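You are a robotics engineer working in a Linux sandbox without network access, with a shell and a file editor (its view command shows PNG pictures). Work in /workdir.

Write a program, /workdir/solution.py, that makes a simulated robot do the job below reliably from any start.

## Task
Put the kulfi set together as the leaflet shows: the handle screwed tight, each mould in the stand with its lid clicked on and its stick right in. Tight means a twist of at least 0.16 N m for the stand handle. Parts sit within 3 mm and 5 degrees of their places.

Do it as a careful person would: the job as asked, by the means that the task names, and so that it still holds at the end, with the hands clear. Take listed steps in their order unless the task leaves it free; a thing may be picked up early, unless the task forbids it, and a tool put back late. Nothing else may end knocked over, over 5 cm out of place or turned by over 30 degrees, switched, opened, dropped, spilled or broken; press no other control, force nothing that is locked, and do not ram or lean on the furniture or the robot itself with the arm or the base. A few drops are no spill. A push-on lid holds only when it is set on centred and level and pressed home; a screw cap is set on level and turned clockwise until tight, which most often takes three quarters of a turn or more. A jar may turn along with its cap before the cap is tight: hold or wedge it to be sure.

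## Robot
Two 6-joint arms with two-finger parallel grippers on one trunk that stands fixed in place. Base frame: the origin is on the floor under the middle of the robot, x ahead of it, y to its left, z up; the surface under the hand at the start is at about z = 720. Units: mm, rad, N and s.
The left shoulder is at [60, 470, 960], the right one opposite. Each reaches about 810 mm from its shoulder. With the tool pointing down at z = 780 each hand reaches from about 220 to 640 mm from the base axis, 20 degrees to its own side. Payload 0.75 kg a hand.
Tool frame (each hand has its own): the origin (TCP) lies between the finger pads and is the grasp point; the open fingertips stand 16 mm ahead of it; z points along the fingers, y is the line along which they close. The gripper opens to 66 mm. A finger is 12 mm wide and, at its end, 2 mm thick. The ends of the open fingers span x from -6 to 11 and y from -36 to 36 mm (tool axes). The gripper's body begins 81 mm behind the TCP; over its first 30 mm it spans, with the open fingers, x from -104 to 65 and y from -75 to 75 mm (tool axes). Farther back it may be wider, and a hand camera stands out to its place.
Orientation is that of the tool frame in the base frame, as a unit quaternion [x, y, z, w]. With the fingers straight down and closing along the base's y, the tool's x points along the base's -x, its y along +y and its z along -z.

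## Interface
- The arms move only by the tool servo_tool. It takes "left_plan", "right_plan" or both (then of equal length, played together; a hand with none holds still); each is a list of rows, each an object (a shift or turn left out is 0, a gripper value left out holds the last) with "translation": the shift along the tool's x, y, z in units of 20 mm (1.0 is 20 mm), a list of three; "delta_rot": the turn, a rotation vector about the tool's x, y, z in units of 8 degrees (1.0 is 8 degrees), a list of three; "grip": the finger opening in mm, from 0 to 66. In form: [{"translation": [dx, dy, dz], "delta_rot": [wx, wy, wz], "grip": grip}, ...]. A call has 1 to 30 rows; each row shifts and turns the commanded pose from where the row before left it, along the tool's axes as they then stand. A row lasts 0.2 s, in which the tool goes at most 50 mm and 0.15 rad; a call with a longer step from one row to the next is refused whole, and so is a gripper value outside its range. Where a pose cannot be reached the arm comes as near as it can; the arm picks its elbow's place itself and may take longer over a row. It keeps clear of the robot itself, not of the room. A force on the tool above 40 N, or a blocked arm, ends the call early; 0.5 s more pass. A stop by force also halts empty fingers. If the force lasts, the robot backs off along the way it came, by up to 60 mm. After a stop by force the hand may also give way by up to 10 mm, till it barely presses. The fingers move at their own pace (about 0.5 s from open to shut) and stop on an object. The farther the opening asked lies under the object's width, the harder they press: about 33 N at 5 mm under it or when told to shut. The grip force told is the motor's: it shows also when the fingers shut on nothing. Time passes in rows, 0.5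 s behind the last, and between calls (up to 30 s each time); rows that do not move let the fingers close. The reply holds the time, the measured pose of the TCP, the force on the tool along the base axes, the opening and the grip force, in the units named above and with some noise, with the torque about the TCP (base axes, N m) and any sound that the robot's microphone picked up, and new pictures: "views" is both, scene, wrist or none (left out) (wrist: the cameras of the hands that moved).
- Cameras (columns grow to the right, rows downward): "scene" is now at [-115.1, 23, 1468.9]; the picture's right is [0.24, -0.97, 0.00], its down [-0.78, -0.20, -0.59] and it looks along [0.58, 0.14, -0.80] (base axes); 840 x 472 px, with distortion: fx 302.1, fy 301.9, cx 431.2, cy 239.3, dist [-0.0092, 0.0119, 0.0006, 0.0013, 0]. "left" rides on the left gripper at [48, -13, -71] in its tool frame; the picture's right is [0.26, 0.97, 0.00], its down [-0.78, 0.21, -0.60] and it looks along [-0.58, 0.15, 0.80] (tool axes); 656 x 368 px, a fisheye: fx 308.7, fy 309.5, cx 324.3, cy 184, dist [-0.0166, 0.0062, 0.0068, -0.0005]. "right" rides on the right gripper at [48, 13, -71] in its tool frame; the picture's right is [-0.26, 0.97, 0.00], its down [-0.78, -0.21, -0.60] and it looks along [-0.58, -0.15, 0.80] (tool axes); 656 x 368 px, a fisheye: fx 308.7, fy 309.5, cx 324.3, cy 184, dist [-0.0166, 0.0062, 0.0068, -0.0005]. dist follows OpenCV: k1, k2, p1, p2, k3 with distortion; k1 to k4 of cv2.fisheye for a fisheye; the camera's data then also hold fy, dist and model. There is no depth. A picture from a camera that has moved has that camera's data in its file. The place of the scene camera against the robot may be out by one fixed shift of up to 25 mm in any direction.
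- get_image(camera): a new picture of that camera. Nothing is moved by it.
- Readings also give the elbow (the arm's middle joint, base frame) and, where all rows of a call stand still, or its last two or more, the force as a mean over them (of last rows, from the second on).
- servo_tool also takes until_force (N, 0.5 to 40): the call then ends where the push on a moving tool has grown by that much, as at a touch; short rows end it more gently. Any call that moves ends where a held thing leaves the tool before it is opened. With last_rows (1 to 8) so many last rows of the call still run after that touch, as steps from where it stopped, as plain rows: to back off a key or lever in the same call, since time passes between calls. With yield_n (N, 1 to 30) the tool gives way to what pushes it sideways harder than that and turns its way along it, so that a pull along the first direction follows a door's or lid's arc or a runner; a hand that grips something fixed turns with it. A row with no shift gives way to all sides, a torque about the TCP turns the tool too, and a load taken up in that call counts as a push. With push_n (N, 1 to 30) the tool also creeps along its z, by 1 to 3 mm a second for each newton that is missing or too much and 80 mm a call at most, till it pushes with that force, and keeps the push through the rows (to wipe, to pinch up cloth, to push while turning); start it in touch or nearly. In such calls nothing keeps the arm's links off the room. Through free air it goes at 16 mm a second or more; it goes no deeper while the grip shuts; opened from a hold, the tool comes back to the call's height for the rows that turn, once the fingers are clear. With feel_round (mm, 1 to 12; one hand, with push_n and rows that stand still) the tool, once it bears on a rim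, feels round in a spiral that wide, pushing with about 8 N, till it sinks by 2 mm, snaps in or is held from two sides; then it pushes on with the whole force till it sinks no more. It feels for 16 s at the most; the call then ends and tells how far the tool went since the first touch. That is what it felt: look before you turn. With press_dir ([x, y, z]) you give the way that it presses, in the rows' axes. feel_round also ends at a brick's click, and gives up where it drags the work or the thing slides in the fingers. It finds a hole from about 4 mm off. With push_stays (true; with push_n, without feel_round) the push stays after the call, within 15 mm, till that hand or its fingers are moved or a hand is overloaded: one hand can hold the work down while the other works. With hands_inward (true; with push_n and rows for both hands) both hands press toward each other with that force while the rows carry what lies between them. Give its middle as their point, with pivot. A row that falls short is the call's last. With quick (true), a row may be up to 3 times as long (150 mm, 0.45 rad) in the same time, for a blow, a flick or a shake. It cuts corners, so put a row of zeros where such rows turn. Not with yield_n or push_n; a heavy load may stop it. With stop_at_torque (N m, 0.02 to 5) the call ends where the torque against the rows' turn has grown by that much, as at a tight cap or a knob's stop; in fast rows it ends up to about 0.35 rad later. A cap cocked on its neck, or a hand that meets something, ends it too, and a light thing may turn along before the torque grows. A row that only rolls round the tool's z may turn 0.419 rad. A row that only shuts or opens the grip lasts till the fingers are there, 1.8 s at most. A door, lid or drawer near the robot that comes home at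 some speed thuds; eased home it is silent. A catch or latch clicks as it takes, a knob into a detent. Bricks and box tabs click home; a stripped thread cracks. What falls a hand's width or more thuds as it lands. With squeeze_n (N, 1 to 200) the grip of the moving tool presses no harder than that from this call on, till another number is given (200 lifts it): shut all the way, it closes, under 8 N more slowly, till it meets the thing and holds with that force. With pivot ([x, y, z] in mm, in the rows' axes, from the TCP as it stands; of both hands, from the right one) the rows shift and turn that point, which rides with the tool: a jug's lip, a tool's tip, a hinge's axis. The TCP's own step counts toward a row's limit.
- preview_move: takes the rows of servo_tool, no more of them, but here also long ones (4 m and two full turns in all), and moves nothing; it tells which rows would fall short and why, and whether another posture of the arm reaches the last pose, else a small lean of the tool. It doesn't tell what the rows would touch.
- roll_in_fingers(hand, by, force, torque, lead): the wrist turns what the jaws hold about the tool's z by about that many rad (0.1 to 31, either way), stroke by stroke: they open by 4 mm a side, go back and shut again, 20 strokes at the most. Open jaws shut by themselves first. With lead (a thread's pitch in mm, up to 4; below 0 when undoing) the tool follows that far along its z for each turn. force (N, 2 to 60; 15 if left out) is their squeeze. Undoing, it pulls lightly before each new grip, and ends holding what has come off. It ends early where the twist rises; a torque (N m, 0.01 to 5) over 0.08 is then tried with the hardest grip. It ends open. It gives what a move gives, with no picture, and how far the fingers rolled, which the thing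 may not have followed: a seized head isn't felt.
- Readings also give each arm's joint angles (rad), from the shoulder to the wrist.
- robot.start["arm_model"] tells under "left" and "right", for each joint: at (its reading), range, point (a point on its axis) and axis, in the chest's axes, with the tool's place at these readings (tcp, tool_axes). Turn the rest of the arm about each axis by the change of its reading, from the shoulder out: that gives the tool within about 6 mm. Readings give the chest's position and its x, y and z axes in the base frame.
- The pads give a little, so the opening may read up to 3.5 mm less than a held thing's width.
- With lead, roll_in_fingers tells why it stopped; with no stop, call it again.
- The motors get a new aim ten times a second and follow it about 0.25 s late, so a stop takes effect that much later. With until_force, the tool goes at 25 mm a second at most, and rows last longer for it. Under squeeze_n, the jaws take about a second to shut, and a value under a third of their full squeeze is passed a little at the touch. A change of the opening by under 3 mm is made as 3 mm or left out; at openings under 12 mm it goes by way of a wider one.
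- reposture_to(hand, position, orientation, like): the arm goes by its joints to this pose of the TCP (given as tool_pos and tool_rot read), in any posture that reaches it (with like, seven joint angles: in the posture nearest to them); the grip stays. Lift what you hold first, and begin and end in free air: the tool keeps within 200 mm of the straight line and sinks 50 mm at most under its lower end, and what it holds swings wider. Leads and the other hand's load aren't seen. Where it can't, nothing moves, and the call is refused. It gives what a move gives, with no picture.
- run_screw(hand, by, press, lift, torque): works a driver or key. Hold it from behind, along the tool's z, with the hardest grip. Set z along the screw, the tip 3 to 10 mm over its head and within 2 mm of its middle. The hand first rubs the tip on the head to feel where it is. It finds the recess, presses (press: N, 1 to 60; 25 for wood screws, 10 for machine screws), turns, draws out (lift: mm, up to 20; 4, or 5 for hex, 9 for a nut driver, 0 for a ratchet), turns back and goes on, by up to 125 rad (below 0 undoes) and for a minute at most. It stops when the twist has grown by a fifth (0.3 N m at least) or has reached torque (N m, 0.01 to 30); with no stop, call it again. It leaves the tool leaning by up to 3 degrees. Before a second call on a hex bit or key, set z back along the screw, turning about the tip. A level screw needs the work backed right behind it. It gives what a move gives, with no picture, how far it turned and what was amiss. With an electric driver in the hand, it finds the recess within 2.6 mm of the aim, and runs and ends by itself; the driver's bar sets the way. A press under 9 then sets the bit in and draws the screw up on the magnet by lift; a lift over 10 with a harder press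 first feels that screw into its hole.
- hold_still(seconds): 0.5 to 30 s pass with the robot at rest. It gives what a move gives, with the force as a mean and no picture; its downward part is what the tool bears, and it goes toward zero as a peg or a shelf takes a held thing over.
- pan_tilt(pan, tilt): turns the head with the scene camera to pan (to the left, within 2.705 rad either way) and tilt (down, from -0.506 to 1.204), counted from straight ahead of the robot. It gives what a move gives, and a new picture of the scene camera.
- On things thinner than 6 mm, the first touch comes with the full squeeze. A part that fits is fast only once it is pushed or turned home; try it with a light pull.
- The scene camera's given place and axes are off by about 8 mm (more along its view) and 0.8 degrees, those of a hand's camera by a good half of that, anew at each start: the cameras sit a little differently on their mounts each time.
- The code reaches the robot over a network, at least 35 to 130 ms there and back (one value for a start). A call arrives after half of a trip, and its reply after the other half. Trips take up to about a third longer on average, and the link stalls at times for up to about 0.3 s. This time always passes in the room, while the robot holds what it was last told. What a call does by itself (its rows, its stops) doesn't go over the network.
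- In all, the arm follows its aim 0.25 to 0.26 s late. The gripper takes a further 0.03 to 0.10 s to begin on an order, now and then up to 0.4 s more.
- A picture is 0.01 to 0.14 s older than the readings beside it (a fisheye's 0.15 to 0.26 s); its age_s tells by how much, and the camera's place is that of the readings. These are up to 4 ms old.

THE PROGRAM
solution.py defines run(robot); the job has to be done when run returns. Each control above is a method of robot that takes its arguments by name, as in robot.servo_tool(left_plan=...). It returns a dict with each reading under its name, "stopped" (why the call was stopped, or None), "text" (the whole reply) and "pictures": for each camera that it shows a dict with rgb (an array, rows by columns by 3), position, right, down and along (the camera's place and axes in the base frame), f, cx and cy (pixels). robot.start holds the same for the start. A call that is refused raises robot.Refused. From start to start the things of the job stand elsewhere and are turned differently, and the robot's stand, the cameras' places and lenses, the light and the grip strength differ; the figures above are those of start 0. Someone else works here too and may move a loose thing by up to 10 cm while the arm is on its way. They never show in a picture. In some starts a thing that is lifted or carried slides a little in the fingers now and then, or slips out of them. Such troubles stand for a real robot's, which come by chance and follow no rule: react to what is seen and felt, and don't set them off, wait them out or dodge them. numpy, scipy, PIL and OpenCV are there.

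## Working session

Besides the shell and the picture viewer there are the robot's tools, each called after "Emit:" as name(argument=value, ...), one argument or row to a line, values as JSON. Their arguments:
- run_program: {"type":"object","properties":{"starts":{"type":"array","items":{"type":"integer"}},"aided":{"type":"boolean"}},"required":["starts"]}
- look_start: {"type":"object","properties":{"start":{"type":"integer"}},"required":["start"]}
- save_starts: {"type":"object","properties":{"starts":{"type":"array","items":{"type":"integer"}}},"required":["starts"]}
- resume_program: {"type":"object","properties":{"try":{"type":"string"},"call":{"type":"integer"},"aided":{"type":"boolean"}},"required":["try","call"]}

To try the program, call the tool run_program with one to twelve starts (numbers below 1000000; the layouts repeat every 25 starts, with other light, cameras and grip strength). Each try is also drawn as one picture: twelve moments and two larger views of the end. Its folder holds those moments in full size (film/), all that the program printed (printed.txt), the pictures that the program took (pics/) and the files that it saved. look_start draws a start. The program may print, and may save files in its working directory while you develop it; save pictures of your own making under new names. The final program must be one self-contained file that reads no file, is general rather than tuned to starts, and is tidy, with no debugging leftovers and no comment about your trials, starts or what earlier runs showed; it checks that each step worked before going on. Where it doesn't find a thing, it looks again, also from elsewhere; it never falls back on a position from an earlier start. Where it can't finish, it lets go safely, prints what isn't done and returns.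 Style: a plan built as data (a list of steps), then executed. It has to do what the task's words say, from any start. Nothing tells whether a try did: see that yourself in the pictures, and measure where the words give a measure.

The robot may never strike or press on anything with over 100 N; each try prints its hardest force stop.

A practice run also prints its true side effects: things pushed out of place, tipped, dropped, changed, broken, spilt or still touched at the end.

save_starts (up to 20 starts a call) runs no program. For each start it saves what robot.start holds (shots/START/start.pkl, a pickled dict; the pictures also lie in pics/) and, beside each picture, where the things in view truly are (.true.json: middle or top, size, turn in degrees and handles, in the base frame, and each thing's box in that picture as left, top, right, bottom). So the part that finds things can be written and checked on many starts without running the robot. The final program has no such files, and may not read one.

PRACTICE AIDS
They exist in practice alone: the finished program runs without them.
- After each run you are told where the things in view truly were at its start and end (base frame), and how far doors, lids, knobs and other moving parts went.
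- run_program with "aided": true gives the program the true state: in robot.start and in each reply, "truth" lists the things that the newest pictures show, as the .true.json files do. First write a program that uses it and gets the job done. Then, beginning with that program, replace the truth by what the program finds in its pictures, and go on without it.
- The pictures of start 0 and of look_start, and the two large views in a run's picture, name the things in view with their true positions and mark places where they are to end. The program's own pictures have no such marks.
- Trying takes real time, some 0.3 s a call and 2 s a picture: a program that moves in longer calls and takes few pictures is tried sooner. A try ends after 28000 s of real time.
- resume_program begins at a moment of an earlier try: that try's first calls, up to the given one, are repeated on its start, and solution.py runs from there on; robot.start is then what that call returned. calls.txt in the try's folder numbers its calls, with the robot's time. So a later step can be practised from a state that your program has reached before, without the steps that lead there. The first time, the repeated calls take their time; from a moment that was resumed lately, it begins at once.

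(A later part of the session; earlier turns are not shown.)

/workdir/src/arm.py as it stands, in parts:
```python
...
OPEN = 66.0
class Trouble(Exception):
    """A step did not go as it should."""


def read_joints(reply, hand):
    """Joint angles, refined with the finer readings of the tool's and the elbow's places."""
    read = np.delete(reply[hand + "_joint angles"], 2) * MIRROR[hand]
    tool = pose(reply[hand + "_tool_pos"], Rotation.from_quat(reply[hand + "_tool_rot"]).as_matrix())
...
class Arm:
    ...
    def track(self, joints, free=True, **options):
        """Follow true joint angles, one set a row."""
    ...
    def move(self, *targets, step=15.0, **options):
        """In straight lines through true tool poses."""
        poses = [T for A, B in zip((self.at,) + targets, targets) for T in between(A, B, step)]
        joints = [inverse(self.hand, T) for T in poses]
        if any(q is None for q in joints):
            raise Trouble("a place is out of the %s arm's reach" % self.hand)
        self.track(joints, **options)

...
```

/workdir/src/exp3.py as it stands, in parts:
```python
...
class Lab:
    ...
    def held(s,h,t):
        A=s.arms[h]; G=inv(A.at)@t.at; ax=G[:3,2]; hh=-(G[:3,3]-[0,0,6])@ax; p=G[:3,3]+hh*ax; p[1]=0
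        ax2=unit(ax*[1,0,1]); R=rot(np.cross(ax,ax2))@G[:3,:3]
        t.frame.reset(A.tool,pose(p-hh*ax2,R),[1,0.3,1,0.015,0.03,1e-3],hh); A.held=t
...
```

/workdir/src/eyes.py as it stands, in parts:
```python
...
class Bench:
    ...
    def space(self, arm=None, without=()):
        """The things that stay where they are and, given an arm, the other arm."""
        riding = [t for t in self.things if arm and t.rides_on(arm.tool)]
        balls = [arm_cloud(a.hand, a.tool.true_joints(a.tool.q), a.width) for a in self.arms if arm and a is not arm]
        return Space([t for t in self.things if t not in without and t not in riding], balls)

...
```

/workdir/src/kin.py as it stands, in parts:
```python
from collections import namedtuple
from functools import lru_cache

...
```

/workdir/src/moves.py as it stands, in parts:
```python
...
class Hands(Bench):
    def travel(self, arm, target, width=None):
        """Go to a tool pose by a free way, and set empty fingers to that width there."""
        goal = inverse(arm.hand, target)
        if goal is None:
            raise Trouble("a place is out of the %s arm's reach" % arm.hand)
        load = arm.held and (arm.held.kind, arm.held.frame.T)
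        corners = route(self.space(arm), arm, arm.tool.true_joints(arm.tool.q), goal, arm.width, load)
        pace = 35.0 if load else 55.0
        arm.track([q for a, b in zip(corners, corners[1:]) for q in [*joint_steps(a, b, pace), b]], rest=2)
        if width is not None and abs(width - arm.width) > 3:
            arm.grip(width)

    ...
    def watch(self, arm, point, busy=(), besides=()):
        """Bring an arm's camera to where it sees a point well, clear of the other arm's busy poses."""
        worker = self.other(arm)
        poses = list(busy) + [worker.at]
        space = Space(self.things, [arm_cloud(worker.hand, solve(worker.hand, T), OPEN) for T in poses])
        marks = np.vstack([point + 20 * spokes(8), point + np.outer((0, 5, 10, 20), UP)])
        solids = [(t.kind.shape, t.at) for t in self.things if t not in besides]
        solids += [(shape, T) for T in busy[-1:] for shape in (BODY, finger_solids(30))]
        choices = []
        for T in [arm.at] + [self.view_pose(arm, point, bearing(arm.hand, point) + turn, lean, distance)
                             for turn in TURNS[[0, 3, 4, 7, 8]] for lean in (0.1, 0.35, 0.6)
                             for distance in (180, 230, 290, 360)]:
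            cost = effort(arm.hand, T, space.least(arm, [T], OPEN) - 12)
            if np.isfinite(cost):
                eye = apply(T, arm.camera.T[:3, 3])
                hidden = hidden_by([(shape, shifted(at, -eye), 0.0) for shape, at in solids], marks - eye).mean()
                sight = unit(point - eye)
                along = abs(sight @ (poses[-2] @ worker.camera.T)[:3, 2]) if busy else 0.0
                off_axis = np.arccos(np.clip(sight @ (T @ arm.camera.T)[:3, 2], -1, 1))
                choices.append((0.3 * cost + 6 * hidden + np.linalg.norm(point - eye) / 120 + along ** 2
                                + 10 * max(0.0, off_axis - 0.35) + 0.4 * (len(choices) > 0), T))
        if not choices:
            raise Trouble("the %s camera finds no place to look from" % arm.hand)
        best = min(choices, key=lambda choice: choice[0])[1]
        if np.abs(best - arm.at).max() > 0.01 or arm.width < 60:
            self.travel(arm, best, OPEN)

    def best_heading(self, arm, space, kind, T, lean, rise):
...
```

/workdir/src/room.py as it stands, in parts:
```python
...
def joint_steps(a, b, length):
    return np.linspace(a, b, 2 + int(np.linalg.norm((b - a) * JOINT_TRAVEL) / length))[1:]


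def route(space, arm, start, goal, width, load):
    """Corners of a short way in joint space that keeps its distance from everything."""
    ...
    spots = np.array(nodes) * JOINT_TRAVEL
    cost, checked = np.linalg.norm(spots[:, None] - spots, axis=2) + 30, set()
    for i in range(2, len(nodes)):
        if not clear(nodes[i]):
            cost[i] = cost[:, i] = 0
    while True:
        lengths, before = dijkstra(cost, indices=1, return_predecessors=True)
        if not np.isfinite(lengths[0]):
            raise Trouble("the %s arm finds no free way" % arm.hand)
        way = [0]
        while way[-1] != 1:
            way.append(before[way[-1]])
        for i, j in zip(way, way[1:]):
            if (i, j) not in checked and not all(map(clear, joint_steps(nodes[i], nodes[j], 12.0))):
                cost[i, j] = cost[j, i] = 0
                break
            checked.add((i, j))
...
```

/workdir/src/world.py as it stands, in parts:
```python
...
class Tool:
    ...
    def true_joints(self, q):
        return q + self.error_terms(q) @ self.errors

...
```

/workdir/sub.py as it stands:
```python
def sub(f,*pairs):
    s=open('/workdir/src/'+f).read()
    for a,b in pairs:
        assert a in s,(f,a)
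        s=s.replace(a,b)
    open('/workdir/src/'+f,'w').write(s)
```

View /workdir/start0/pics/000_scene.png

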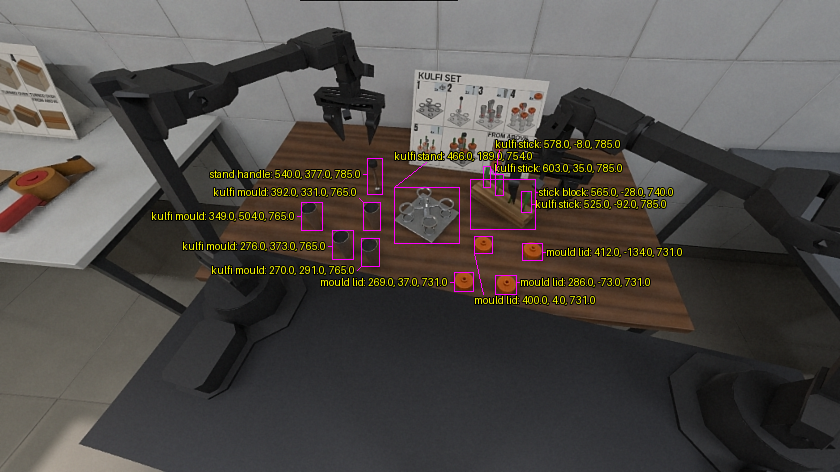

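```bash
cd /workdir && cat t14.py t15.py dv.py mont.py; ls runs; ls runs/015_start0 | head -50
```

```text
from dv import *
def truth(n):
    T={}
    for f in glob.glob(f'shots/{n}/pics/*.true.json'):
        d=json.load(open(f)); d=d if isinstance(d,list) else d['things']
        for t in d: T[(t['name'],tuple(t['centre']))]=t
    return list(T.values())
if __name__=='__main__':
  ims=[]
  for n in range(20):
    T=truth(n); im=np.full((300,400,3),255,np.uint8); px=lambda p:(int(200-p[1]*0.28),int(295-p[0]*0.28))
    for h in HANDS:
        cv2.circle(im,px(SHOULDER[h]),4,(0,0,0),-1); cv2.circle(im,px(SHOULDER[h]),int(590*.28),(200,200,200),1)
    for t in T:
        R=rot_z(np.radians(t['yaw'])); c=np.array(t['centre']); s=np.array(t['size'])/2
        col={'kulfi stand':(0,0,0),'kulfi mould':(255,0,0),'kulfi stick':(0,160,0),'mould lid':(0,120,255),'stand handle':(200,0,200)}.get(t['name'],(120,120,120))
        cv2.polylines(im,[np.array([px(c+R@(s*[a,b,0])) for a,b in((1,1),(1,-1),(-1,-1),(-1,1))])],True,col,1,cv2.LINE_AA)
    cv2.putText(im,str(n),(5,15),0,.5,(0,0,0)); ims.append(im)
    L=[t for t in T if t['name']=='leaflet']
    if L:
        L=L[0]; R=rot_z(np.radians(L['yaw']))
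        d=lambda t:abs(((np.array(t['centre'])-L['centre'])@R)[1])-96
        print(n,L['yaw'],{k:int(min([d(t) for t in T if t['name']==k] or [999])) for k in('kulfi stand','kulfi mould','kulfi stick','mould lid','stand handle')},set(t['name'] for t in T)-{'kulfi stand','kulfi mould','kulfi stick','mould lid','stand handle','leaflet','stick block'})
  cv2.imwrite('v/a.png',grid(ims,4))
from dv import *
from t14 import truth
ims=[]
for n in range(20):
    st=pickle.load(open(f'shots/{n}/start.pkl','rb')); P=Picture(st['pictures']['scene'])
    X,Y=np.meshgrid(np.arange(1100,100,-3.5),np.arange(700,-700,-3.5),indexing='ij'); W=np.stack([X,Y,0*X+720],-1)
    uv=P.project(apply(inv(P.given),W)); im=P.sample(uv,np.ascontiguousarray(P.rgb[...,::-1])); cv2.putText(im,str(n),(5,15),0,.5,(0,255,255)); ims.append(im)
cv2.imwrite('v/a.png',grid(ims,4))
import sys,pickle,glob,json,os
sys.path.insert(0,'/workdir/src')
from fit import *
np.set_printoptions(precision=2,suppress=True,linewidth=170)
def circ(c,r,n=60):
    a=np.linspace(0,2*np.pi,n+1); return np.c_[c[0]+r*np.cos(a),c[1]+r*np.sin(a),np.full(n+1,c[2])]
def line(a,b,n=20): return np.linspace(a,b,n)
def bgr(P,sc=1,gain=1.0):
    im=np.clip(P.rgb[...,::-1]*gain,0,255).astype(np.uint8)
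    return cv2.resize(im,None,fx=sc,fy=sc,interpolation=cv2.INTER_CUBIC)
def poly(im,uv,sc,col=(0,255,0)):
    cv2.polylines(im,[np.round(((uv+0.5)*sc-0.5)*16).astype(np.int32)],False,col,1,cv2.LINE_AA,4)
def dots(im,uv,sc,col=(0,255,0),r=1):
    for p in uv: cv2.circle(im,tuple(np.round(((p+0.5)*sc-0.5)*16).astype(int)),int(16*r),col,-1,cv2.LINE_AA,4)
def grid(ims,cols):
    h=max(i.shape[0] for i in ims); w=max(i.shape[1] for i in ims)
    ims=[cv2.copyMakeBorder(i,0,h-i.shape[0],0,w-i.shape[1],0) for i in ims]
    while len(ims)%cols: ims.append(ims[0]*0)
    return np.vstack([np.hstack(ims[i:i+cols]) for i in range(0,len(ims),cols)])
def lastrun(): return sorted(glob.glob('/workdir/runs/*'),key=lambda s:int(os.path.basename(s).split('_')[0]))[-1]
import sys,cv2,numpy as np
out=sys.argv[1]; cols=int(sys.argv[2]); sc=float(sys.argv[3]); fs=sys.argv[4:]
ims=[]
for f in fs:
    im=cv2.imread(f); im=cv2.resize(im,None,fx=sc,fy=sc,interpolation=cv2.INTER_CUBIC if sc>1 else cv2.INTER_AREA)
    cv2.putText(im,f.split('/')[-1],(5,18),0,0.55,(0,255,255),1); ims.append(im)
h=max(i.shape[0] for i in ims); w=max(i.shape[1] for i in ims)
ims=[cv2.copyMakeBorder(i,0,h-i.shape[0],0,w-i.shape[1],0) for i in ims]
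while len(ims)%cols: ims.append(ims[0]*0)
cv2.imwrite(out,np.vstack([np.hstack(ims[i:i+cols]) for i in range(0,len(ims),cols)]))
002_start0
003_start0
004_start0
005_start0
006_start0
007_start0
008_start0
009_start0
010_start0
011_start0
012_start0
013_start0
014_start0
015_start0
016_start1
016_start2
calls.txt
film
film.png
l_105.ck
lid_83.ck
o0062_left.jpg
o0064_left.jpg
o0066_left.jpg
o0070_left.jpg
o0072_left.jpg
o0074_left.jpg
o0076_right.jpg
o0078_right.jpg
o0079_left.jpg
o0082_right.jpg
o0088_right.jpg
o0090_right.jpg
o0092_right.jpg
o0094_right.jpg
o0096_right.jpg
o0098_right.jpg
o0100_right.jpg
o0104_right.jpg
o0105_left.jpg
o0109_left.jpg
o0111_left.jpg
o0113_left.jpg
o0115_left.jpg
o0117_left.jpg
o0120_left.jpg
o0123_right.jpg
o0125_right.jpg
o0126_left.jpg
o0129_right.jpg
o0137_right.jpg
o0139_right.jpg
o0141_right.jpg
o0143_right.jpg
o0145_right.jpg
o0147_right.jpg
o0151_right.jpg
o0152_left.jpg
one_152.ck
pics
printed.txt
solution.py
stick_131.ck
```

```bash
cd /workdir && cat > /tmp/e.py <<'EOF'
import sys; sys.path.insert(0,'/workdir')
from sub import sub
sub('arm.py',('''    """A step did not go as it should."""
''','''    """A step did not go as it should."""


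class NoWay(Trouble):
    """An arm cannot get to a pose; nothing has moved."""
'''),('''raise Trouble("a place is out of the %s arm's reach" % self.hand)''','''raise NoWay("a place is out of the %s arm's reach" % self.hand)'''))
sub('room.py',('raise Trouble("the %s arm finds no free way"','raise NoWay("the %s arm finds no free way"'))
sub('moves.py',('''raise Trouble("a place is out of the %s arm's reach" % arm.hand)''','''raise NoWay("a place is out of the %s arm's reach" % arm.hand)'''),
('''        if not choices:
            raise Trouble("the %s camera finds no place to look from" % arm.hand)
        best = min(choices, key=lambda choice: choice[0])[1]
        if np.abs(best - arm.at).max() > 0.01 or arm.width < 60:
            self.travel(arm, best, OPEN)
''','''        for _, T in sorted(choices, key=lambda choice: choice[0])[:12]:
            with suppress(NoWay):
                return self.travel(arm, T, OPEN)
        raise NoWay("the %s camera finds no place to look from" % arm.hand)
'''),
('''        load = arm.held and (arm.held.kind, arm.held.frame.T)
        corners = route(self.space(arm), arm, arm.tool.true_joints(arm.tool.q), goal, arm.width, load)
        pace = 35.0 if load else 55.0
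        arm.track([q for a, b in zip(corners, corners[1:]) for q in [*joint_steps(a, b, pace), b]], rest=2)
''','''        if np.abs(target - arm.at).max() > 0.01:
            load = arm.held and (arm.held.kind, arm.held.frame.T)
            corners = route(self.space(arm), arm, arm.tool.true_joints(arm.tool.q), goal, arm.width, load)
            pace = 35.0 if load else 55.0
            arm.track([q for a, b in zip(corners, corners[1:]) for q in [*joint_steps(a, b, pace), b]], rest=2)
'''))
sub('kin.py',('from functools','from contextlib import suppress\nfrom functools'))
EOF
python3 /tmp/e.py && ./build.sh kin cam fit shapes parts world arm room eyes moves job dev exp9 && (python3 dry.py 19 2 3 4 5 6 7 8 9 > /tmp/d1.txt & python3 dry.py 10 11 12 13 14 15 16 17 18 > /tmp/d2.txt; wait; cat /tmp/d1.txt /tmp/d2.txt)
```

```text
== 19 cpu 21 robot 474 pics 103
STAND [589.  35.] [-251.14   67.29    0.52] 10.0 ['mould'] | handle L 12 0.0 0.0 | mould L 24 0.1 0.6 | mould L 24 0.6 0.8 | mould L 24 0.7 0.8 | mould L 12 0.2 4.2 | STAND [337.85 102.27] [ 0.    0.   -1.31] 10.0 [] | mould L 24 1.0 0.7 | lid R 12 0.0 0.1 | lid R 24 0.4 0.1 | lid L 35 1.1 1.0 | lid R 35 1.3 2.0 | FAIL NoWay('the R arm finds no free way') | FAIL   File "/workdir/solution.py", line 1731, in run | FAIL   File "/workdir/solution.py", line 1549, in fit | FAIL   File "/workdir/solution.py", line 1206, in travel | FAIL   File "/workdir/solution.py", line 1051, in route
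== 2 cpu 18 robot 694 pics 140
STAND [489. -39.] [-72.5  125.57  -0.79] 10.0 ['mould'] | handle L 24 0.1 0.0 | mould R 24 0.1 0.2 | mould L 24 0.3 0.3 | mould L 24 0.7 0.6 | mould R 45 3.8 0.8 | lid L 24 0.2 0.2 | lid R 12 0.2 0.6 | lid R 35 1.3 0.1 | lid L 45 2.2 1.6 | stick R 24 0.3 0.0 | stick R 35 1.2 0.5 | stick R 45 2.1 1.3 | stick R -12 0.6 inf | STAND [416.53  86.5 ] [-55.   -95.26  -2.36] 10.0 [] | stick R 12 0.0 0.0
== 3 cpu 18 robot 692 pics 138
STAND [488. -33.] [-125.57   72.5     0.  ] 10.0 [] | handle L 65 4.0 3.1 | mould L 24 0.2 0.3 | mould L 24 0.3 0.3 | mould L 24 0.4 0.9 | mould L -12 0.6 inf | STAND [362.46  39.5 ] [ 0.    0.   -1.57] 10.0 [] | mould L 24 0.5 0.3 | lid R 12 0.1 0.0 | lid R 12 0.1 0.0 | lid L 12 1.0 0.0 | lid R 35 1.3 2.5 | stick R 12 0.1 0.0 | stick R 24 0.1 0.0 | stick R 35 0.7 3.4 | stick R 35 0.5 4.8 | STAND [362.66  39.67] [-25.   -43.3    1.57] 10.0 [] | stick R 24 0.1 0.0
== 4 cpu 22 robot 701 pics 140
STAND [482. -86.] [-125.57   72.5     0.  ] 10.0 ['mould'] | handle L 35 1.3 0.1 | mould L 24 0.1 0.2 | mould L 24 0.1 0.5 | mould L 24 0.4 0.5 | mould R 45 1.8 1.8 | lid R 0 0.0 0.0 | lid R 0 0.0 0.1 | lid R 12 0.2 1.1 | lid R -12 0.6 3.7 | STAND [356.37 -13.52] [ 0.    0.   -1.83] 10.0 [] | lid R 0 0.2 0.1 | stick R 0 0.1 0.0 | stick R 0 0.1 0.0 | stick R -12 0.7 2.1 | stick R 35 1.2 2.0
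== 5 cpu 15 robot 415 pics 88
STAND [480. -99.] [-127.28  127.28    0.26] 10.0 ['mould'] | handle L 24 0.1 0.0 | mould L 24 0.1 0.3 | mould L 24 0.4 0.6 | mould L 24 0.6 0.6 | mould L -12 0.6 inf | STAND [352.68  28.31] [ 0.    0.   -2.09] 10.0 [] | mould L 24 0.7 0.3 | lid R 0 0.0 0.0 | lid R 12 0.2 0.1 | FAIL NoWay('the R arm finds no free way') | FAIL   File "/workdir/solution.py", line 1731, in run | FAIL   File "/workdir/solution.py", line 1549, in fit | FAIL   File "/workdir/solution.py", line 1206, in travel | FAIL   File "/workdir/solution.py", line 1051, in route
== 6 cpu 16 robot 436 pics 98
STAND [509.  46.] [-28.47 106.25   0.  ] 10.0 [] | handle L 12 0.0 0.0 | mould L 24 0.4 0.3 | mould L 24 0.6 0.6 | mould L 24 0.6 0.6 | mould L -12 0.6 inf | STAND [480.81 152.14] [ 0.    0.   -1.83] 10.0 [] | mould L 24 0.9 0.4 | lid L 12 0.0 0.0 | lid L 24 0.1 0.2 | lid L 35 1.2 1.0 | lid R 45 1.6 1.0 | FAIL NoWay('the R arm finds no free way') | FAIL   File "/workdir/solution.py", line 1731, in run | FAIL   File "/workdir/solution.py", line 1549, in fit | FAIL   File "/workdir/solution.py", line 1206, in travel | FAIL   File "/workdir/solution.py", line 1051, in route
== 7 cpu 18 robot 679 pics 138
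STAND [457. -30.] [-77.78  77.78  -0.26] 10.0 [] | handle L 35 1.1 0.3 | mould L 24 0.1 0.3 | mould L 24 0.4 0.6 | mould L 24 0.7 0.6 | mould L -12 0.6 inf | STAND [379.3   48.05] [ 0.    0.   -2.09] 10.0 [] | mould L 24 0.7 0.3 | lid R 12 0.0 0.0 | lid R 12 0.1 0.0 | lid L 35 1.4 0.9 | lid R 45 1.6 3.4 | stick R 12 0.0 0.0 | stick R 12 0.0 0.0 | stick R 45 1.7 3.6 | STAND [379.45  48.22] [-40.   -69.28  -2.88] 10.0 [] | stick R 24 0.2 0.0 | stick R 24 0.2 0.1
== 8 cpu 15 robot 648 pics 134
handle L 24 0.3 0.0 | mould L 24 0.1 0.1 | mould L 24 0.4 0.2 | mould L 24 0.7 2.6 | mould L -12 0.6 inf | STAND [451.  64.] [ 0.    0.   -2.36] 10.0 [] | mould L 24 0.8 0.2 | lid L 24 0.1 0.0 | lid R 24 0.4 0.0 | lid L 35 1.6 0.6 | lid R 35 1.2 1.3 | stick R 24 0.2 0.0 | stick R 35 0.7 0.9 | stick R 45 1.5 1.1 | stick R 24 1.0 inf | STAND [451.22  64.28] [-55.   -95.26   2.36] 10.0 [] | stick R 35 0.4 0.6
== 9 cpu 17 robot 698 pics 142
STAND [454.  -2.] [-40.    69.28   0.26] 10.0 [] | handle L 12 0.0 0.0 | mould R 24 0.1 0.3 | mould L 24 0.4 0.3 | mould L 24 0.7 0.5 | mould L -12 0.6 inf | STAND [414.23  67.09] [ 0.    0.   -2.09] 10.0 [] | mould L 24 1.0 0.2 | lid L 24 0.1 0.1 | lid R 12 0.0 0.6 | lid L 45 2.5 1.5 | lid R 55 3.6 3.6 | STAND [414.29  67.31] [-56.57 -56.57  -2.09] 10.0 [] | lid R 0 0.0 0.0 | stick R 12 0.0 0.0 | stick R 12 0.0 0.1 | stick R 24 0.1 0.8 | stick R -12 2.1 inf | STAND [357.88  10.89] [0.   0.   2.62] 10.0 [] | stick R 24 0.1 0.0
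== 10 cpu 19 robot 679 pics 134
STAND [487. -19.] [-140.06  -37.53   -1.31] 10.0 [] | handle L 45 1.4 0.8 | mould L 24 0.4 0.0 | mould L 24 0.1 0.3 | mould R 24 1.7 0.4 | mould L -12 0.6 inf | STAND [347.04 -56.28] [ 0.   50.    2.36] 10.0 [] | mould L 24 0.7 0.2 | lid R 12 0.0 0.0 | lid R 0 0.0 0.1 | lid R 35 1.2 1.1 | lid R 45 1.6 2.2 | stick R 12 0.1 0.0 | stick R 12 0.1 0.0 | stick R 35 0.8 1.6 | stick R -12 1.4 1.6
== 11 cpu 17 robot 654 pics 134
handle L 12 0.0 0.0 | mould L 24 0.5 0.2 | mould L 24 0.5 0.4 | mould R 35 1.0 0.4 | mould L 24 0.7 0.8 | lid R 12 0.0 0.1 | lid R 24 0.6 0.1 | lid L 35 1.3 0.8 | lid R -12 0.6 inf | STAND [427.  50.] [-56.57 -56.57  -2.09] 10.0 [] | lid R 0 0.0 0.0 | stick R 35 0.8 0.6 | stick R 45 1.4 1.4 | stick R 45 1.7 1.6 | stick R 65 4.1 6.8 | STAND [370.4  -6.6] [0.   0.   2.09] 10.0 [] | stick R 65 4.1 4.7
== 12 cpu 16 robot 670 pics 138
STAND [481.  12.] [-55.    95.26  -0.79] 10.0 [] | handle L 12 0.0 0.0 | mould L 24 0.1 0.3 | mould R 35 0.4 0.2 | mould L 24 0.5 0.5 | mould L -12 0.6 inf | STAND [426.25 107.08] [ 0.    0.   -1.83] 10.0 [] | mould L 24 0.7 0.4 | lid L 12 0.0 0.0 | lid R 24 0.1 0.2 | lid R 35 1.2 0.1 | lid R -12 0.6 inf | STAND [426.43 107.22] [ -72.5  -125.57   -1.83] 10.0 [] | lid R 12 0.0 0.0 | stick R 35 0.4 0.6 | stick R 35 0.8 0.6 | stick R 35 1.3 1.6 | stick R 45 1.5 2.3
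== 13 cpu 26 robot 675 pics 140
STAND [511. -18.] [-173.87   46.59   -0.79] 10.0 ['mould'] | handle L 12 0.0 0.0 | mould L 24 0.2 0.3 | mould L 24 0.4 0.6 | mould L 24 0.7 0.8 | mould L -12 0.6 inf | STAND [337.26  28.82] [ 0.    0.   -1.83] 10.0 [] | mould L 24 1.0 1.4 | lid R 12 0.0 0.0 | lid R 12 0.0 0.0 | lid L 35 2.0 0.9 | lid R 35 1.4 2.4 | stick R 0 0.1 0.0 | stick R 12 0.0 0.0 | stick R 35 1.1 2.6 | stick R 35 1.2 2.7
== 14 cpu 17 robot 644 pics 134
handle L 12 0.0 0.0 | mould L 24 0.6 0.1 | mould L 24 0.7 0.2 | mould L 35 1.2 1.9 | mould L -12 0.6 inf | STAND [459.  73.] [ 0.    0.   -2.36] 10.0 [] | mould L 24 1.0 0.2 | lid L 12 0.0 0.0 | lid R 24 0.4 0.0 | lid L 35 1.5 0.6 | lid R 45 1.8 1.5 | stick R 24 0.2 0.0 | stick R 35 0.8 1.0 | stick R 45 1.9 1.5 | stick R -12 1.0 inf | STAND [459.15  73.34] [-77.78 -77.78   2.62] 10.0 [] | stick R 12 0.0 0.0
== 15 cpu 17 robot 703 pics 138
handle R 45 1.5 1.0 | mould L 24 0.1 0.4 | mould R 24 0.5 0.3 | mould L 35 0.8 1.3 | mould L 35 0.9 inf | STAND [465. -92.] [-72.5  125.57   2.09] 10.0 [] | mould L 35 0.9 1.0 | lid R 12 0.0 0.0 | lid R 12 0.3 0.2 | lid R 45 1.6 1.3 | lid R -12 0.6 inf | STAND [392.33  33.6 ] [-35.36 -35.36   2.09] 10.0 [] | lid R 0 0.0 0.0 | stick R 12 0.0 0.0 | stick R 12 0.1 0.1 | stick R 35 1.0 1.4 | stick R 35 1.0 3.7 | STAND [356.97  -1.69] [ 0.    0.   -2.09] 10.0 [] | stick R 12 0.0 0.0
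== 16 cpu 9 robot 251 pics 51
handle L 35 0.9 0.4 | mould L 24 0.4 0.0 | mould R 35 0.8 1.2 | mould L 35 1.3 1.3 | FAIL NoWay('the R camera finds no place to look from') | FAIL   File "/workdir/solution.py", line 1731, in run | FAIL   File "/workdir/solution.py", line 1551, in fit | FAIL   File "/workdir/solution.py", line 1251, in watch
== 17 cpu 12 robot 308 pics 66
STAND [489.  58.] [-140.06   37.53   -0.26] 10.0 [] | handle L 35 1.2 0.6 | mould L 24 0.2 0.6 | mould L 24 0.4 0.6 | mould L 24 0.7 0.7 | mould L 35 0.9 inf | STAND [348.87  95.49] [ 0.    0.   -1.57] 10.0 [] | mould L 35 0.9 1.2 | FAIL NoWay('the L arm finds no free way') | FAIL   File "/workdir/solution.py", line 1731, in run | FAIL   File "/workdir/solution.py", line 1549, in fit | FAIL   File "/workdir/solution.py", line 1206, in travel | FAIL   File "/workdir/solution.py", line 1051, in route
== 18 cpu 17 robot 658 pics 136
STAND [573.  94.] [-55.    95.26   0.  ] 10.0 [] | handle L 24 0.1 0.0 | mould L 24 0.2 0.3 | mould L 24 0.7 0.5 | mould L 24 0.7 0.6 | mould L -12 0.6 inf | STAND [518.29 189.04] [0.   0.   2.09] 10.0 [] | mould L 24 0.8 0.3 | lid L 12 0.0 0.0 | lid L 35 0.9 0.7 | lid R 55 4.6 1.8 | lid R -12 1.3 inf | STAND [518.11 188.85] [-130.   -225.17   -1.57] 10.0 [] | lid R 12 0.1 0.0 | stick R 35 0.4 0.6 | stick R 35 0.8 0.6 | stick R 45 1.3 1.8 | stick R 45 1.5 2.0
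```

Emit:
run_program(
  starts=[0,14,7],
  aided=true,
)

```text
start 0: the program crashed; ended at 700 s after 440 calls; force stops 0; side effects: ku stick2 is still touched; picture: runs/017_start0/film.png
truly, at the start (base frame, mm): kulfi stand middle [466.0, 189.0, 754.0], turned -113.0 degrees; kulfi mould middle [270.0, 291.0, 765.0], turned 1.0 degrees; kulfi stick middle [603.0, 35.0, 785.0], turned -121.0 degrees; kulfi mould middle [276.0, 373.0, 765.0], turned 137.0 degrees; kulfi stick middle [578.0, -8.0, 785.0], turned -121.0 degrees; kulfi mould middle [392.0, 331.0, 765.0], turned -141.0 degrees; kulfi stick middle [552.0, -51.0, 785.0], turned -121.0 degrees; kulfi mould middle [349.0, 504.0, 765.0], turned 122.0 degrees; kulfi stick middle [525.0, -92.0, 785.0], turned -121.0 degrees; mould lid middle [269.0, 37.0, 731.0], turned -55.0 degrees; mould lid middle [286.0, -73.0, 731.0], turned -88.0 degrees; mould lid middle [400.0, 4.0, 731.0], turned -97.0 degrees; mould lid middle [412.0, -134.0, 731.0], turned -80.0 degrees; stand handle middle [540.0, 377.0, 785.0], turned -69.0 degrees; stick block middle [565.0, -28.0, 740.0], turned -121.0 degrees
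truly, at the end (base frame, mm): kulfi stand middle [465.0, 190.0, 754.0], turned -114.0 degrees; kulfi mould middle [520.0, 211.0, 773.0], turned 82.0 degrees; kulfi stick middle [409.0, 170.0, 811.0], turned -90.0 degrees; kulfi mould middle [486.0, 135.0, 773.0], turned 15.0 degrees; kulfi stick middle [444.0, 246.0, 811.0], turned 152.0 degrees; kulfi mould middle [409.0, 169.0, 773.0], turned -174.0 degrees; kulfi stick middle [489.0, 136.0, 914.0], turned -33.0 degrees; kulfi mould middle [444.0, 246.0, 773.0], turned -179.0 degrees; kulfi stick middle [524.0, -92.0, 785.0], turned -121.0 degrees; mould lid middle [520.0, 211.0, 818.0], turned -60.0 degrees; mould lid middle [409.0, 169.0, 818.0], turned -14.0 degrees; mould lid middle [444.0, 246.0, 818.0], turned -74.0 degrees; mould lid middle [486.0, 135.0, 818.0], turned 22.0 degrees; stand handle middle [465.0, 190.0, 839.0], turned -110.0 degrees; stick block middle [565.0, -28.0, 740.0], turned -121.0 degrees; leaflet middle [800.0, 110.0, 853.0], turned -87.0 degrees
1.0], -90.0, 0, [754.0, 868.0], 'est', [406.3, 173.2, 811.8], 0.1)
FITTED stick 3 [ 0.09 -0.03 -0.38] [0. 0.] t 609.0
CHECKPOINT stick call 385 t 609.0
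CHOOSE stick left lean 45 pick 1.4 put 1.5
  look 388 left stick n53 s0.88 x3 | 
  look 390 left stick n64 s0.81 x2 | 
  look 392 left stick n67 s0.67 x0 | 
    miss [-0.2 -0.6  3. ]
    miss [-1.2  0.4 -1.7]
    miss [-0.4 -0.4  0.4]
  look 397 left stick n45 s0.70 x4 | 
  look 399 left stick n43 s0.65 x1 | 
  look 402 right stand n295 s0.73 x13; stick n80 s0.66 x13; lid n111 s0.82 x1 | 
  look 405 right stand n333 s0.74 x6; stick n74 s0.80 x14; lid n107 s0.81 x0 | 
    miss [ 0.1  1.  -2.8]
    miss [ 0.7 -0.7  0.8]
    miss [0.1 0.8 1.2]
    lower -1.5 [-0.45 -0.18 -1.21] [ 0.3 -0.6  3.6]
    lower -6 [-0.42  0.37 -6.2 ] [-1.7 -0.3  1.5]
    lower -12 [  0.39   0.32 -13.14] [-9.8  4.   1.1]
    lower -22 [ -0.24   0.38 -21.87] [ 0.9 -0.3  2.3]
    lower -36 [ -0.43   0.61 -35.91] [0.8 0.  3.5]
    lower -52 [ -1.25   0.42 -53.15] [0.4 0.  3.2]
    lower -71.0 [ -0.73   0.1  -71.14] [-9.5  2.9  3. ]
  look 417 right stand n332 s0.74 x4; stick n38 s0.93 x1 | 
   ('TRUE', [444.0, 246.0, 811.0], 152.0, 0, [754.0, 868.0], 'est', [440.8, 250.7, 811.7], 0.1)
FITTED stick 2 [ 0.13 -0.   -0.55] [0. 0.] t 661.7
CHECKPOINT stick call 417 t 661.7
CHOOSE stick left lean 45 pick 1.5 put 1.7
  look 421 left stick n56 s0.89 x1 | 
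  look 423 left stick n64 s0.83 x1 | 
  look 425 left stick n69 s0.72 x1 | 
    miss [1.  0.4 2.4]
    miss [-0.3  1.1 -0.8]
    miss [-0.4  0.5 -0.5]
  look 430 left stick n46 s0.75 x2 | 
  look 432 left stick n45 s0.62 x1 | 
  look 433 right  | 
  look 436 right  | 
    miss [-0.1  1.1 -1.5]
    miss [-0.6 -0.1  0.5]
    lower -1.5 [ 0.36  0.16 -0.45] [-2.5  4.8  1.3]
    lower -6 [ 1.2  -0.78 -0.46] [-3.1  6.   5.9]
Traceback (most recent call last):
  File "solution.py", line 1731, in run
    for i in range(4): J.fit(k); checkpoint(J,k.name)
                       ~~~~~^^^
  File "solution.py", line 1557, in fit
    self.lower(arm, foot, joint.depth - 3 * (kind is STICK))
    ~~~~~~~~~~^^^^^^^^^^^^^^^^^^^^^^^^^^^^^^^^^^^^^^^^^^^^^^
  File "solution.py", line 1585, in lower
    raise Trouble("the %s does not go in" % thing.kind.name)
<run_path>.Trouble: the stick does not go in

start 14: the program crashed; ended at 556 s after 349 calls; force stops 0; side effects: ku lid1 is still touched; picture: runs/017_start14/film.png
truly, at the start (base frame, mm): kulfi stand middle [459.0, 73.0, 754.0], turned 154.0 degrees; kulfi mould middle [314.0, 286.0, 765.0], turned 68.0 degrees; kulfi stick middle [506.0, -83.0, 785.0], turned -83.0 degrees; kulfi mould middle [343.0, 402.0, 765.0], turned 143.0 degrees; kulfi stick middle [512.0, -133.0, 785.0], turned -83.0 degrees; kulfi mould middle [306.0, 172.0, 765.0], turned -99.0 degrees; kulfi stick middle [518.0, -182.0, 785.0], turned -83.0 degrees; kulfi mould middle [472.0, 292.0, 765.0], turned 54.0 degrees; kulfi stick middle [522.0, -231.0, 785.0], turned -83.0 degrees; mould lid middle [303.0, -56.0, 731.0], turned -64.0 degrees; mould lid middle [260.0, -153.0, 731.0], turned -77.0 degrees; mould lid middle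 [423.0, -78.0, 731.0], turned -108.0 degrees; mould lid middle [366.0, -176.0, 731.0], turned -84.0 degrees; stand handle middle [557.0, 250.0, 785.0], turned -114.0 degrees; stick block middle [515.0, -156.0, 740.0], turned -83.0 degrees; leaflet middle [716.0, 43.0, 853.0], turned -97.0 degrees
truly, at the end (base frame, mm): kulfi stand middle [454.0, 78.0, 754.0], turned 23.0 degrees; kulfi mould middle [432.0, 23.0, 773.0], turned 28.0 degrees; kulfi stick middle [506.0, -83.0, 785.0], turned -83.0 degrees; kulfi mould middle [399.0, 100.0, 773.0], turned -118.0 degrees; kulfi stick middle [512.0, -133.0, 785.0], turned -83.0 degrees; kulfi mould middle [510.0, 56.0, 773.0], turned 178.0 degrees; kulfi stick middle [518.0, -182.0, 785.0], turned -83.0 degrees; kulfi mould middle [476.0, 133.0, 773.0], turned -110.0 degrees; mould lid middle [399.0, 100.0, 818.0], turned -47.0 degrees; mould lid middle [476.0, 132.0, 855.0], turned -26.0 degrees; mould lid middle [432.0, 23.0, 818.0], turned -76.0 degrees; mould lid middle [366.0, -176.0, 731.0], turned -84.0 degrees; stand handle middle [454.0, 78.0, 839.0], turned 94.0 degrees; leaflet middle [716.0, 43.0, 853.0], turned -97.0 degrees; stick block middle [515.0, -156.0, 740.0], turned -83.0 degrees
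t stand n205 s0.69 x6; lid n142 s0.79 x8 | 
  look 294 right lid n136 s0.75 x6 | 
  look 296 right lid n120 s0.70 x3 | 
    miss [ 1.1  2.2 -1.7]
    miss [-0.5  0.1  0.5]
  look 300 right stand n170 s0.66 x4; lid n103 s0.63 x1 | 
  look 303 right stand n155 s0.72 x3; lid n104 s0.54 x0 | 
  look 306 left stand n319 s0.67 x5; mould n93 s0.52 x3; lid n97 s0.71 x6 | 
  look 309 left stand n313 s0.69 x6; mould n31 s0.48 x24; lid n95 s0.72 x2 | 
    miss [ 0.4  0.9 -1.2]
    miss [ 0.   0.9 -0.6]
    miss [-0.4 -0.8  0.2]
    miss [-0.1 -0.5 -0.6]
    lower -1.5 [-1.12  0.28 -3.91] [5.4 7.4 0.3]
    lower -6 [ 0.48  1.43 -5.44] [0.5 2.3 3.7]
    lower -10.7 [ 1.94  1.95 -9.61] [2.  3.9 4.4]
    press 5 [  0.33   0.8  -10.32] [-0.47 -0.54] [7.8 8.8 6.2]
    press 9 [ -0.59  -0.24 -10.51] [-0.24 -0.46] [ 3.6  5.7 11.1]
  EXTRA 318 {'heard': 'snap'}
    press 13 [ -1.19  -0.45 -11.65] [-0.08 -0.28] [-3.1 -3.5 14.6]
  look 322 left stand n314 s0.70 x4; lid n136 s0.76 x1 | 
   ('TRUE', [432.0, 23.0, 818.0], -76.0, 0, [807.0, 829.0], 'est', [432.5, 18.3, 817.2], 0.2)
FITTED lid 2 [-0.01  0.13 -0.32] [0. 0.] t 508.9
CHECKPOINT lid call 322 t 508.9
CHOOSE lid left lean 35 pick 2.0 put 0.6
  look 326 left lid n133 s0.84 x2 | 
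  look 328 left lid n142 s0.77 x1 | 
  look 330 left lid n116 s0.74 x2 | 
    miss [ 1.  -0.8 -1.6]
    miss [ 0.6 -0.4 -0.3]
  look 334 left lid n100 s0.68 x0 | 
  look 336 left lid n99 s0.61 x0 | 
  look 339 right stand n262 s0.71 x13; mould n104 s0.51 x3; lid n65 s0.65 x6 | 
  look 342 right stand n274 s0.73 x7; mould!! n51 s0.38 x7; mould n47 s0.52 x6; lid n74 s0.69 x3 | 
    miss [-2.5 -2.8 -3.2]
    miss [-0.7 -0.4 -0.4]
    miss [ 0.5 -0.3  2.1]
    miss [0.9 0.1 0.2]
    lower -1.5 [ 2.05 -0.23 -0.05] [ 5.  -4.6  5. ]
    lower -6 [ 2.56 -0.43 -0.75] [-5.   4.2  5.5]
Traceback (most recent call last):
  File "solution.py", line 1731, in run
    for i in range(4): J.fit(k); checkpoint(J,k.name)
                       ~~~~~^^^
  File "solution.py", line 1557, in fit
    self.lower(arm, foot, joint.depth - 3 * (kind is STICK))
    ~~~~~~~~~~^^^^^^^^^^^^^^^^^^^^^^^^^^^^^^^^^^^^^^^^^^^^^^
  File "solution.py", line 1585, in lower
    raise Trouble("the %s does not go in" % thing.kind.name)
<run_path>.Trouble: the lid does not go in

start 7: the program crashed; ended at 532 s after 318 calls; force stops 0; side effects: ku lid3 is still touched; picture: runs/017_start7/film.png
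truly, at the start (base frame, mm): kulfi stand middle [457.0, -30.0, 754.0], turned -77.0 degrees; kulfi mould middle [414.0, 156.0, 765.0], turned 72.0 degrees; kulfi stick middle [604.0, -166.0, 785.0], turned -98.0 degrees; kulfi mould middle [344.0, 168.0, 765.0], turned -15.0 degrees; kulfi stick middle [597.0, -215.0, 785.0], turned -98.0 degrees; kulfi mould middle [582.0, 155.0, 765.0], turned 43.0 degrees; kulfi stick middle [590.0, -265.0, 785.0], turned -98.0 degrees; kulfi mould middle [393.0, 283.0, 765.0], turned -150.0 degrees; kulfi stick middle [582.0, -313.0, 785.0], turned -98.0 degrees; mould lid middle [341.0, -164.0, 731.0], turned -73.0 degrees; mould lid middle [343.0, -276.0, 731.0], turned -79.0 degrees; mould lid middle [435.0, -213.0, 731.0], turned -92.0 degrees; mould lid middle [500.0, -301.0, 731.0], turned -80.0 degrees; stand handle middle [590.0, 32.0, 785.0], turned -78.0 degrees; stick block middle [593.0, -239.0, 740.0], turned -98.0 degrees; leaflet middle [776.0, -96.0, 853.0], turned -90.0 degrees
truly, at the end (base frame, mm): kulfi stand middle [374.0, 50.0, 754.0], turned 16.0 degrees; kulfi mould middle [322.0, 80.0, 773.0], turned 97.0 degrees; kulfi stick middle [604.0, -166.0, 785.0], turned -98.0 degrees; kulfi mould middle [426.0, 22.0, 773.0], turned -156.0 degrees; kulfi stick middle [597.0, -215.0, 785.0], turned -98.0 degrees; kulfi mould middle [345.0, -1.0, 773.0], turned 95.0 degrees; kulfi stick middle [590.0, -265.0, 785.0], turned -98.0 degrees; kulfi mould middle [403.0, 102.0, 773.0], turned 118.0 degrees; kulfi stick middle [582.0, -313.0, 785.0], turned -98.0 degrees; mould lid middle [341.0, -164.0, 731.0], turned -73.0 degrees; mould lid middle [343.0, -276.0, 731.0], turned -79.0 degrees; mould lid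 middle [345.0, -1.0, 818.0], turned -71.0 degrees; mould lid middle [500.0, -300.0, 756.0], turned -80.0 degrees; stand handle middle [374.0, 50.0, 839.0], turned -3.0 degrees; stick block middle [593.0, -239.0, 740.0], turned -98.0 degrees; leaflet middle [776.0, -96.0, 853.0], turned -90.0 degrees
42 s0.72 x6; mould n90 s0.48 x1 | 
   ('TRUE', [403.0, 102.0, 773.0], 118.0, 0, [728.0, 818.0], 'est', [404.5, 101.7, 771.2], 0.3)
FITTED mould 0 [ 0.05 -0.09 -0.04] [-0.   -0.01] t 461.3
CHECKPOINT mould call 272 t 461.3
CHOOSE lid right lean 12 pick 0.0 put 0.0
  look 275 right lid n141 s0.85 x3 | 
  look 277 right lid n141 s0.80 x6 | 
  look 279 right lid n121 s0.67 x6 | 
    miss [-0.3 -0.7 -3.4]
    miss [-1.4  0.5  0.2]
    miss [ 1.  -0.   0.5]
  look 285 right lid n103 s0.55 x1 | 
  look 288 right stand n229 s0.76 x7; lid n103 s0.58 x0 | 
  look 291 left stand n472 s0.59 x5; mould n77 s0.41 x1; lid n96 s0.48 x3 | 
  look 294 left stand n476 s0.60 x4; lid n93 s0.60 x1 | 
    miss [ 0.2 -0.1 -3. ]
    miss [-0.4 -0.8 -1.7]
    miss [0.4 0.5 0.7]
    lower -1.5 [-0.31 -0.15 -1.97] [ -5.2 -10.4  -0.1]
    lower -6 [ 0.91  1.97 -4.56] [-3.6 -6.6  1. ]
    lower -10.7 [ 0.9   1.15 -9.57] [5.3 7.8 5.1]
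    press 5 [ 1.23  0.78 -9.51] [-0.05  0.11] [2.2 4.7 6.3]
    press 9 [ 0.69  0.3  -9.51] [-0.24  0.  ] [ 2.4  4.4 10.5]
    press 13 [-0.26 -0.55 -9.68] [-0.13  0.16] [-1.2 -0.6 14.8]
    press 17 [-0.38 -0.74 -9.88] [-0.1  0.2] [-0.8 -0.5 17.9]
  EXTRA 304 {'heard': 'snap'}
    press 21 [ -0.08  -1.2  -11.33] [-0.14  0.48] [-0.8 -0.6 22.6]
  look 308 left lid n142 s0.73 x1 | 
   ('TRUE', [345.0, -1.0, 818.0], -71.0, 0, [807.0, 829.0], 'est', [346.2, -1.6, 816.3], 0.2)
FITTED lid 2 [ 0.23  0.12 -0.39] [0. 0.] t 517.3
CHECKPOINT lid call 308 t 517.3
CHOOSE lid right lean 24 pick 0.7 put 0.7
  look 310 right lid n130 s0.85 x4 | 
  look 312 right lid n141 s0.77 x4 | 
  look 314 right lid n122 s0.70 x2 | 
    miss [ 0.2 -0.4 -2.8]
    miss [-0.3 -0.9  0.4]
  look 318 right lid n103 s0.61 x0 | 
Traceback (most recent call last):
  File "solution.py", line 1731, in run
    for i in range(4): J.fit(k); checkpoint(J,k.name)
                       ~~~~~^^^
  File "solution.py", line 1549, in fit
    self.travel(arm, held_at(22))
    ~~~~~~~~~~~^^^^^^^^^^^^^^^^^^
  File "solution.py", line 1206, in travel
    corners = route(self.space(arm), arm, arm.tool.true_joints(arm.tool.q), goal, arm.width, load)
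  File "solution.py", line 1051, in route
    raise NoWay("the %s arm finds no free way" % arm.hand)
<run_path>.NoWay: the right arm finds no free way
```

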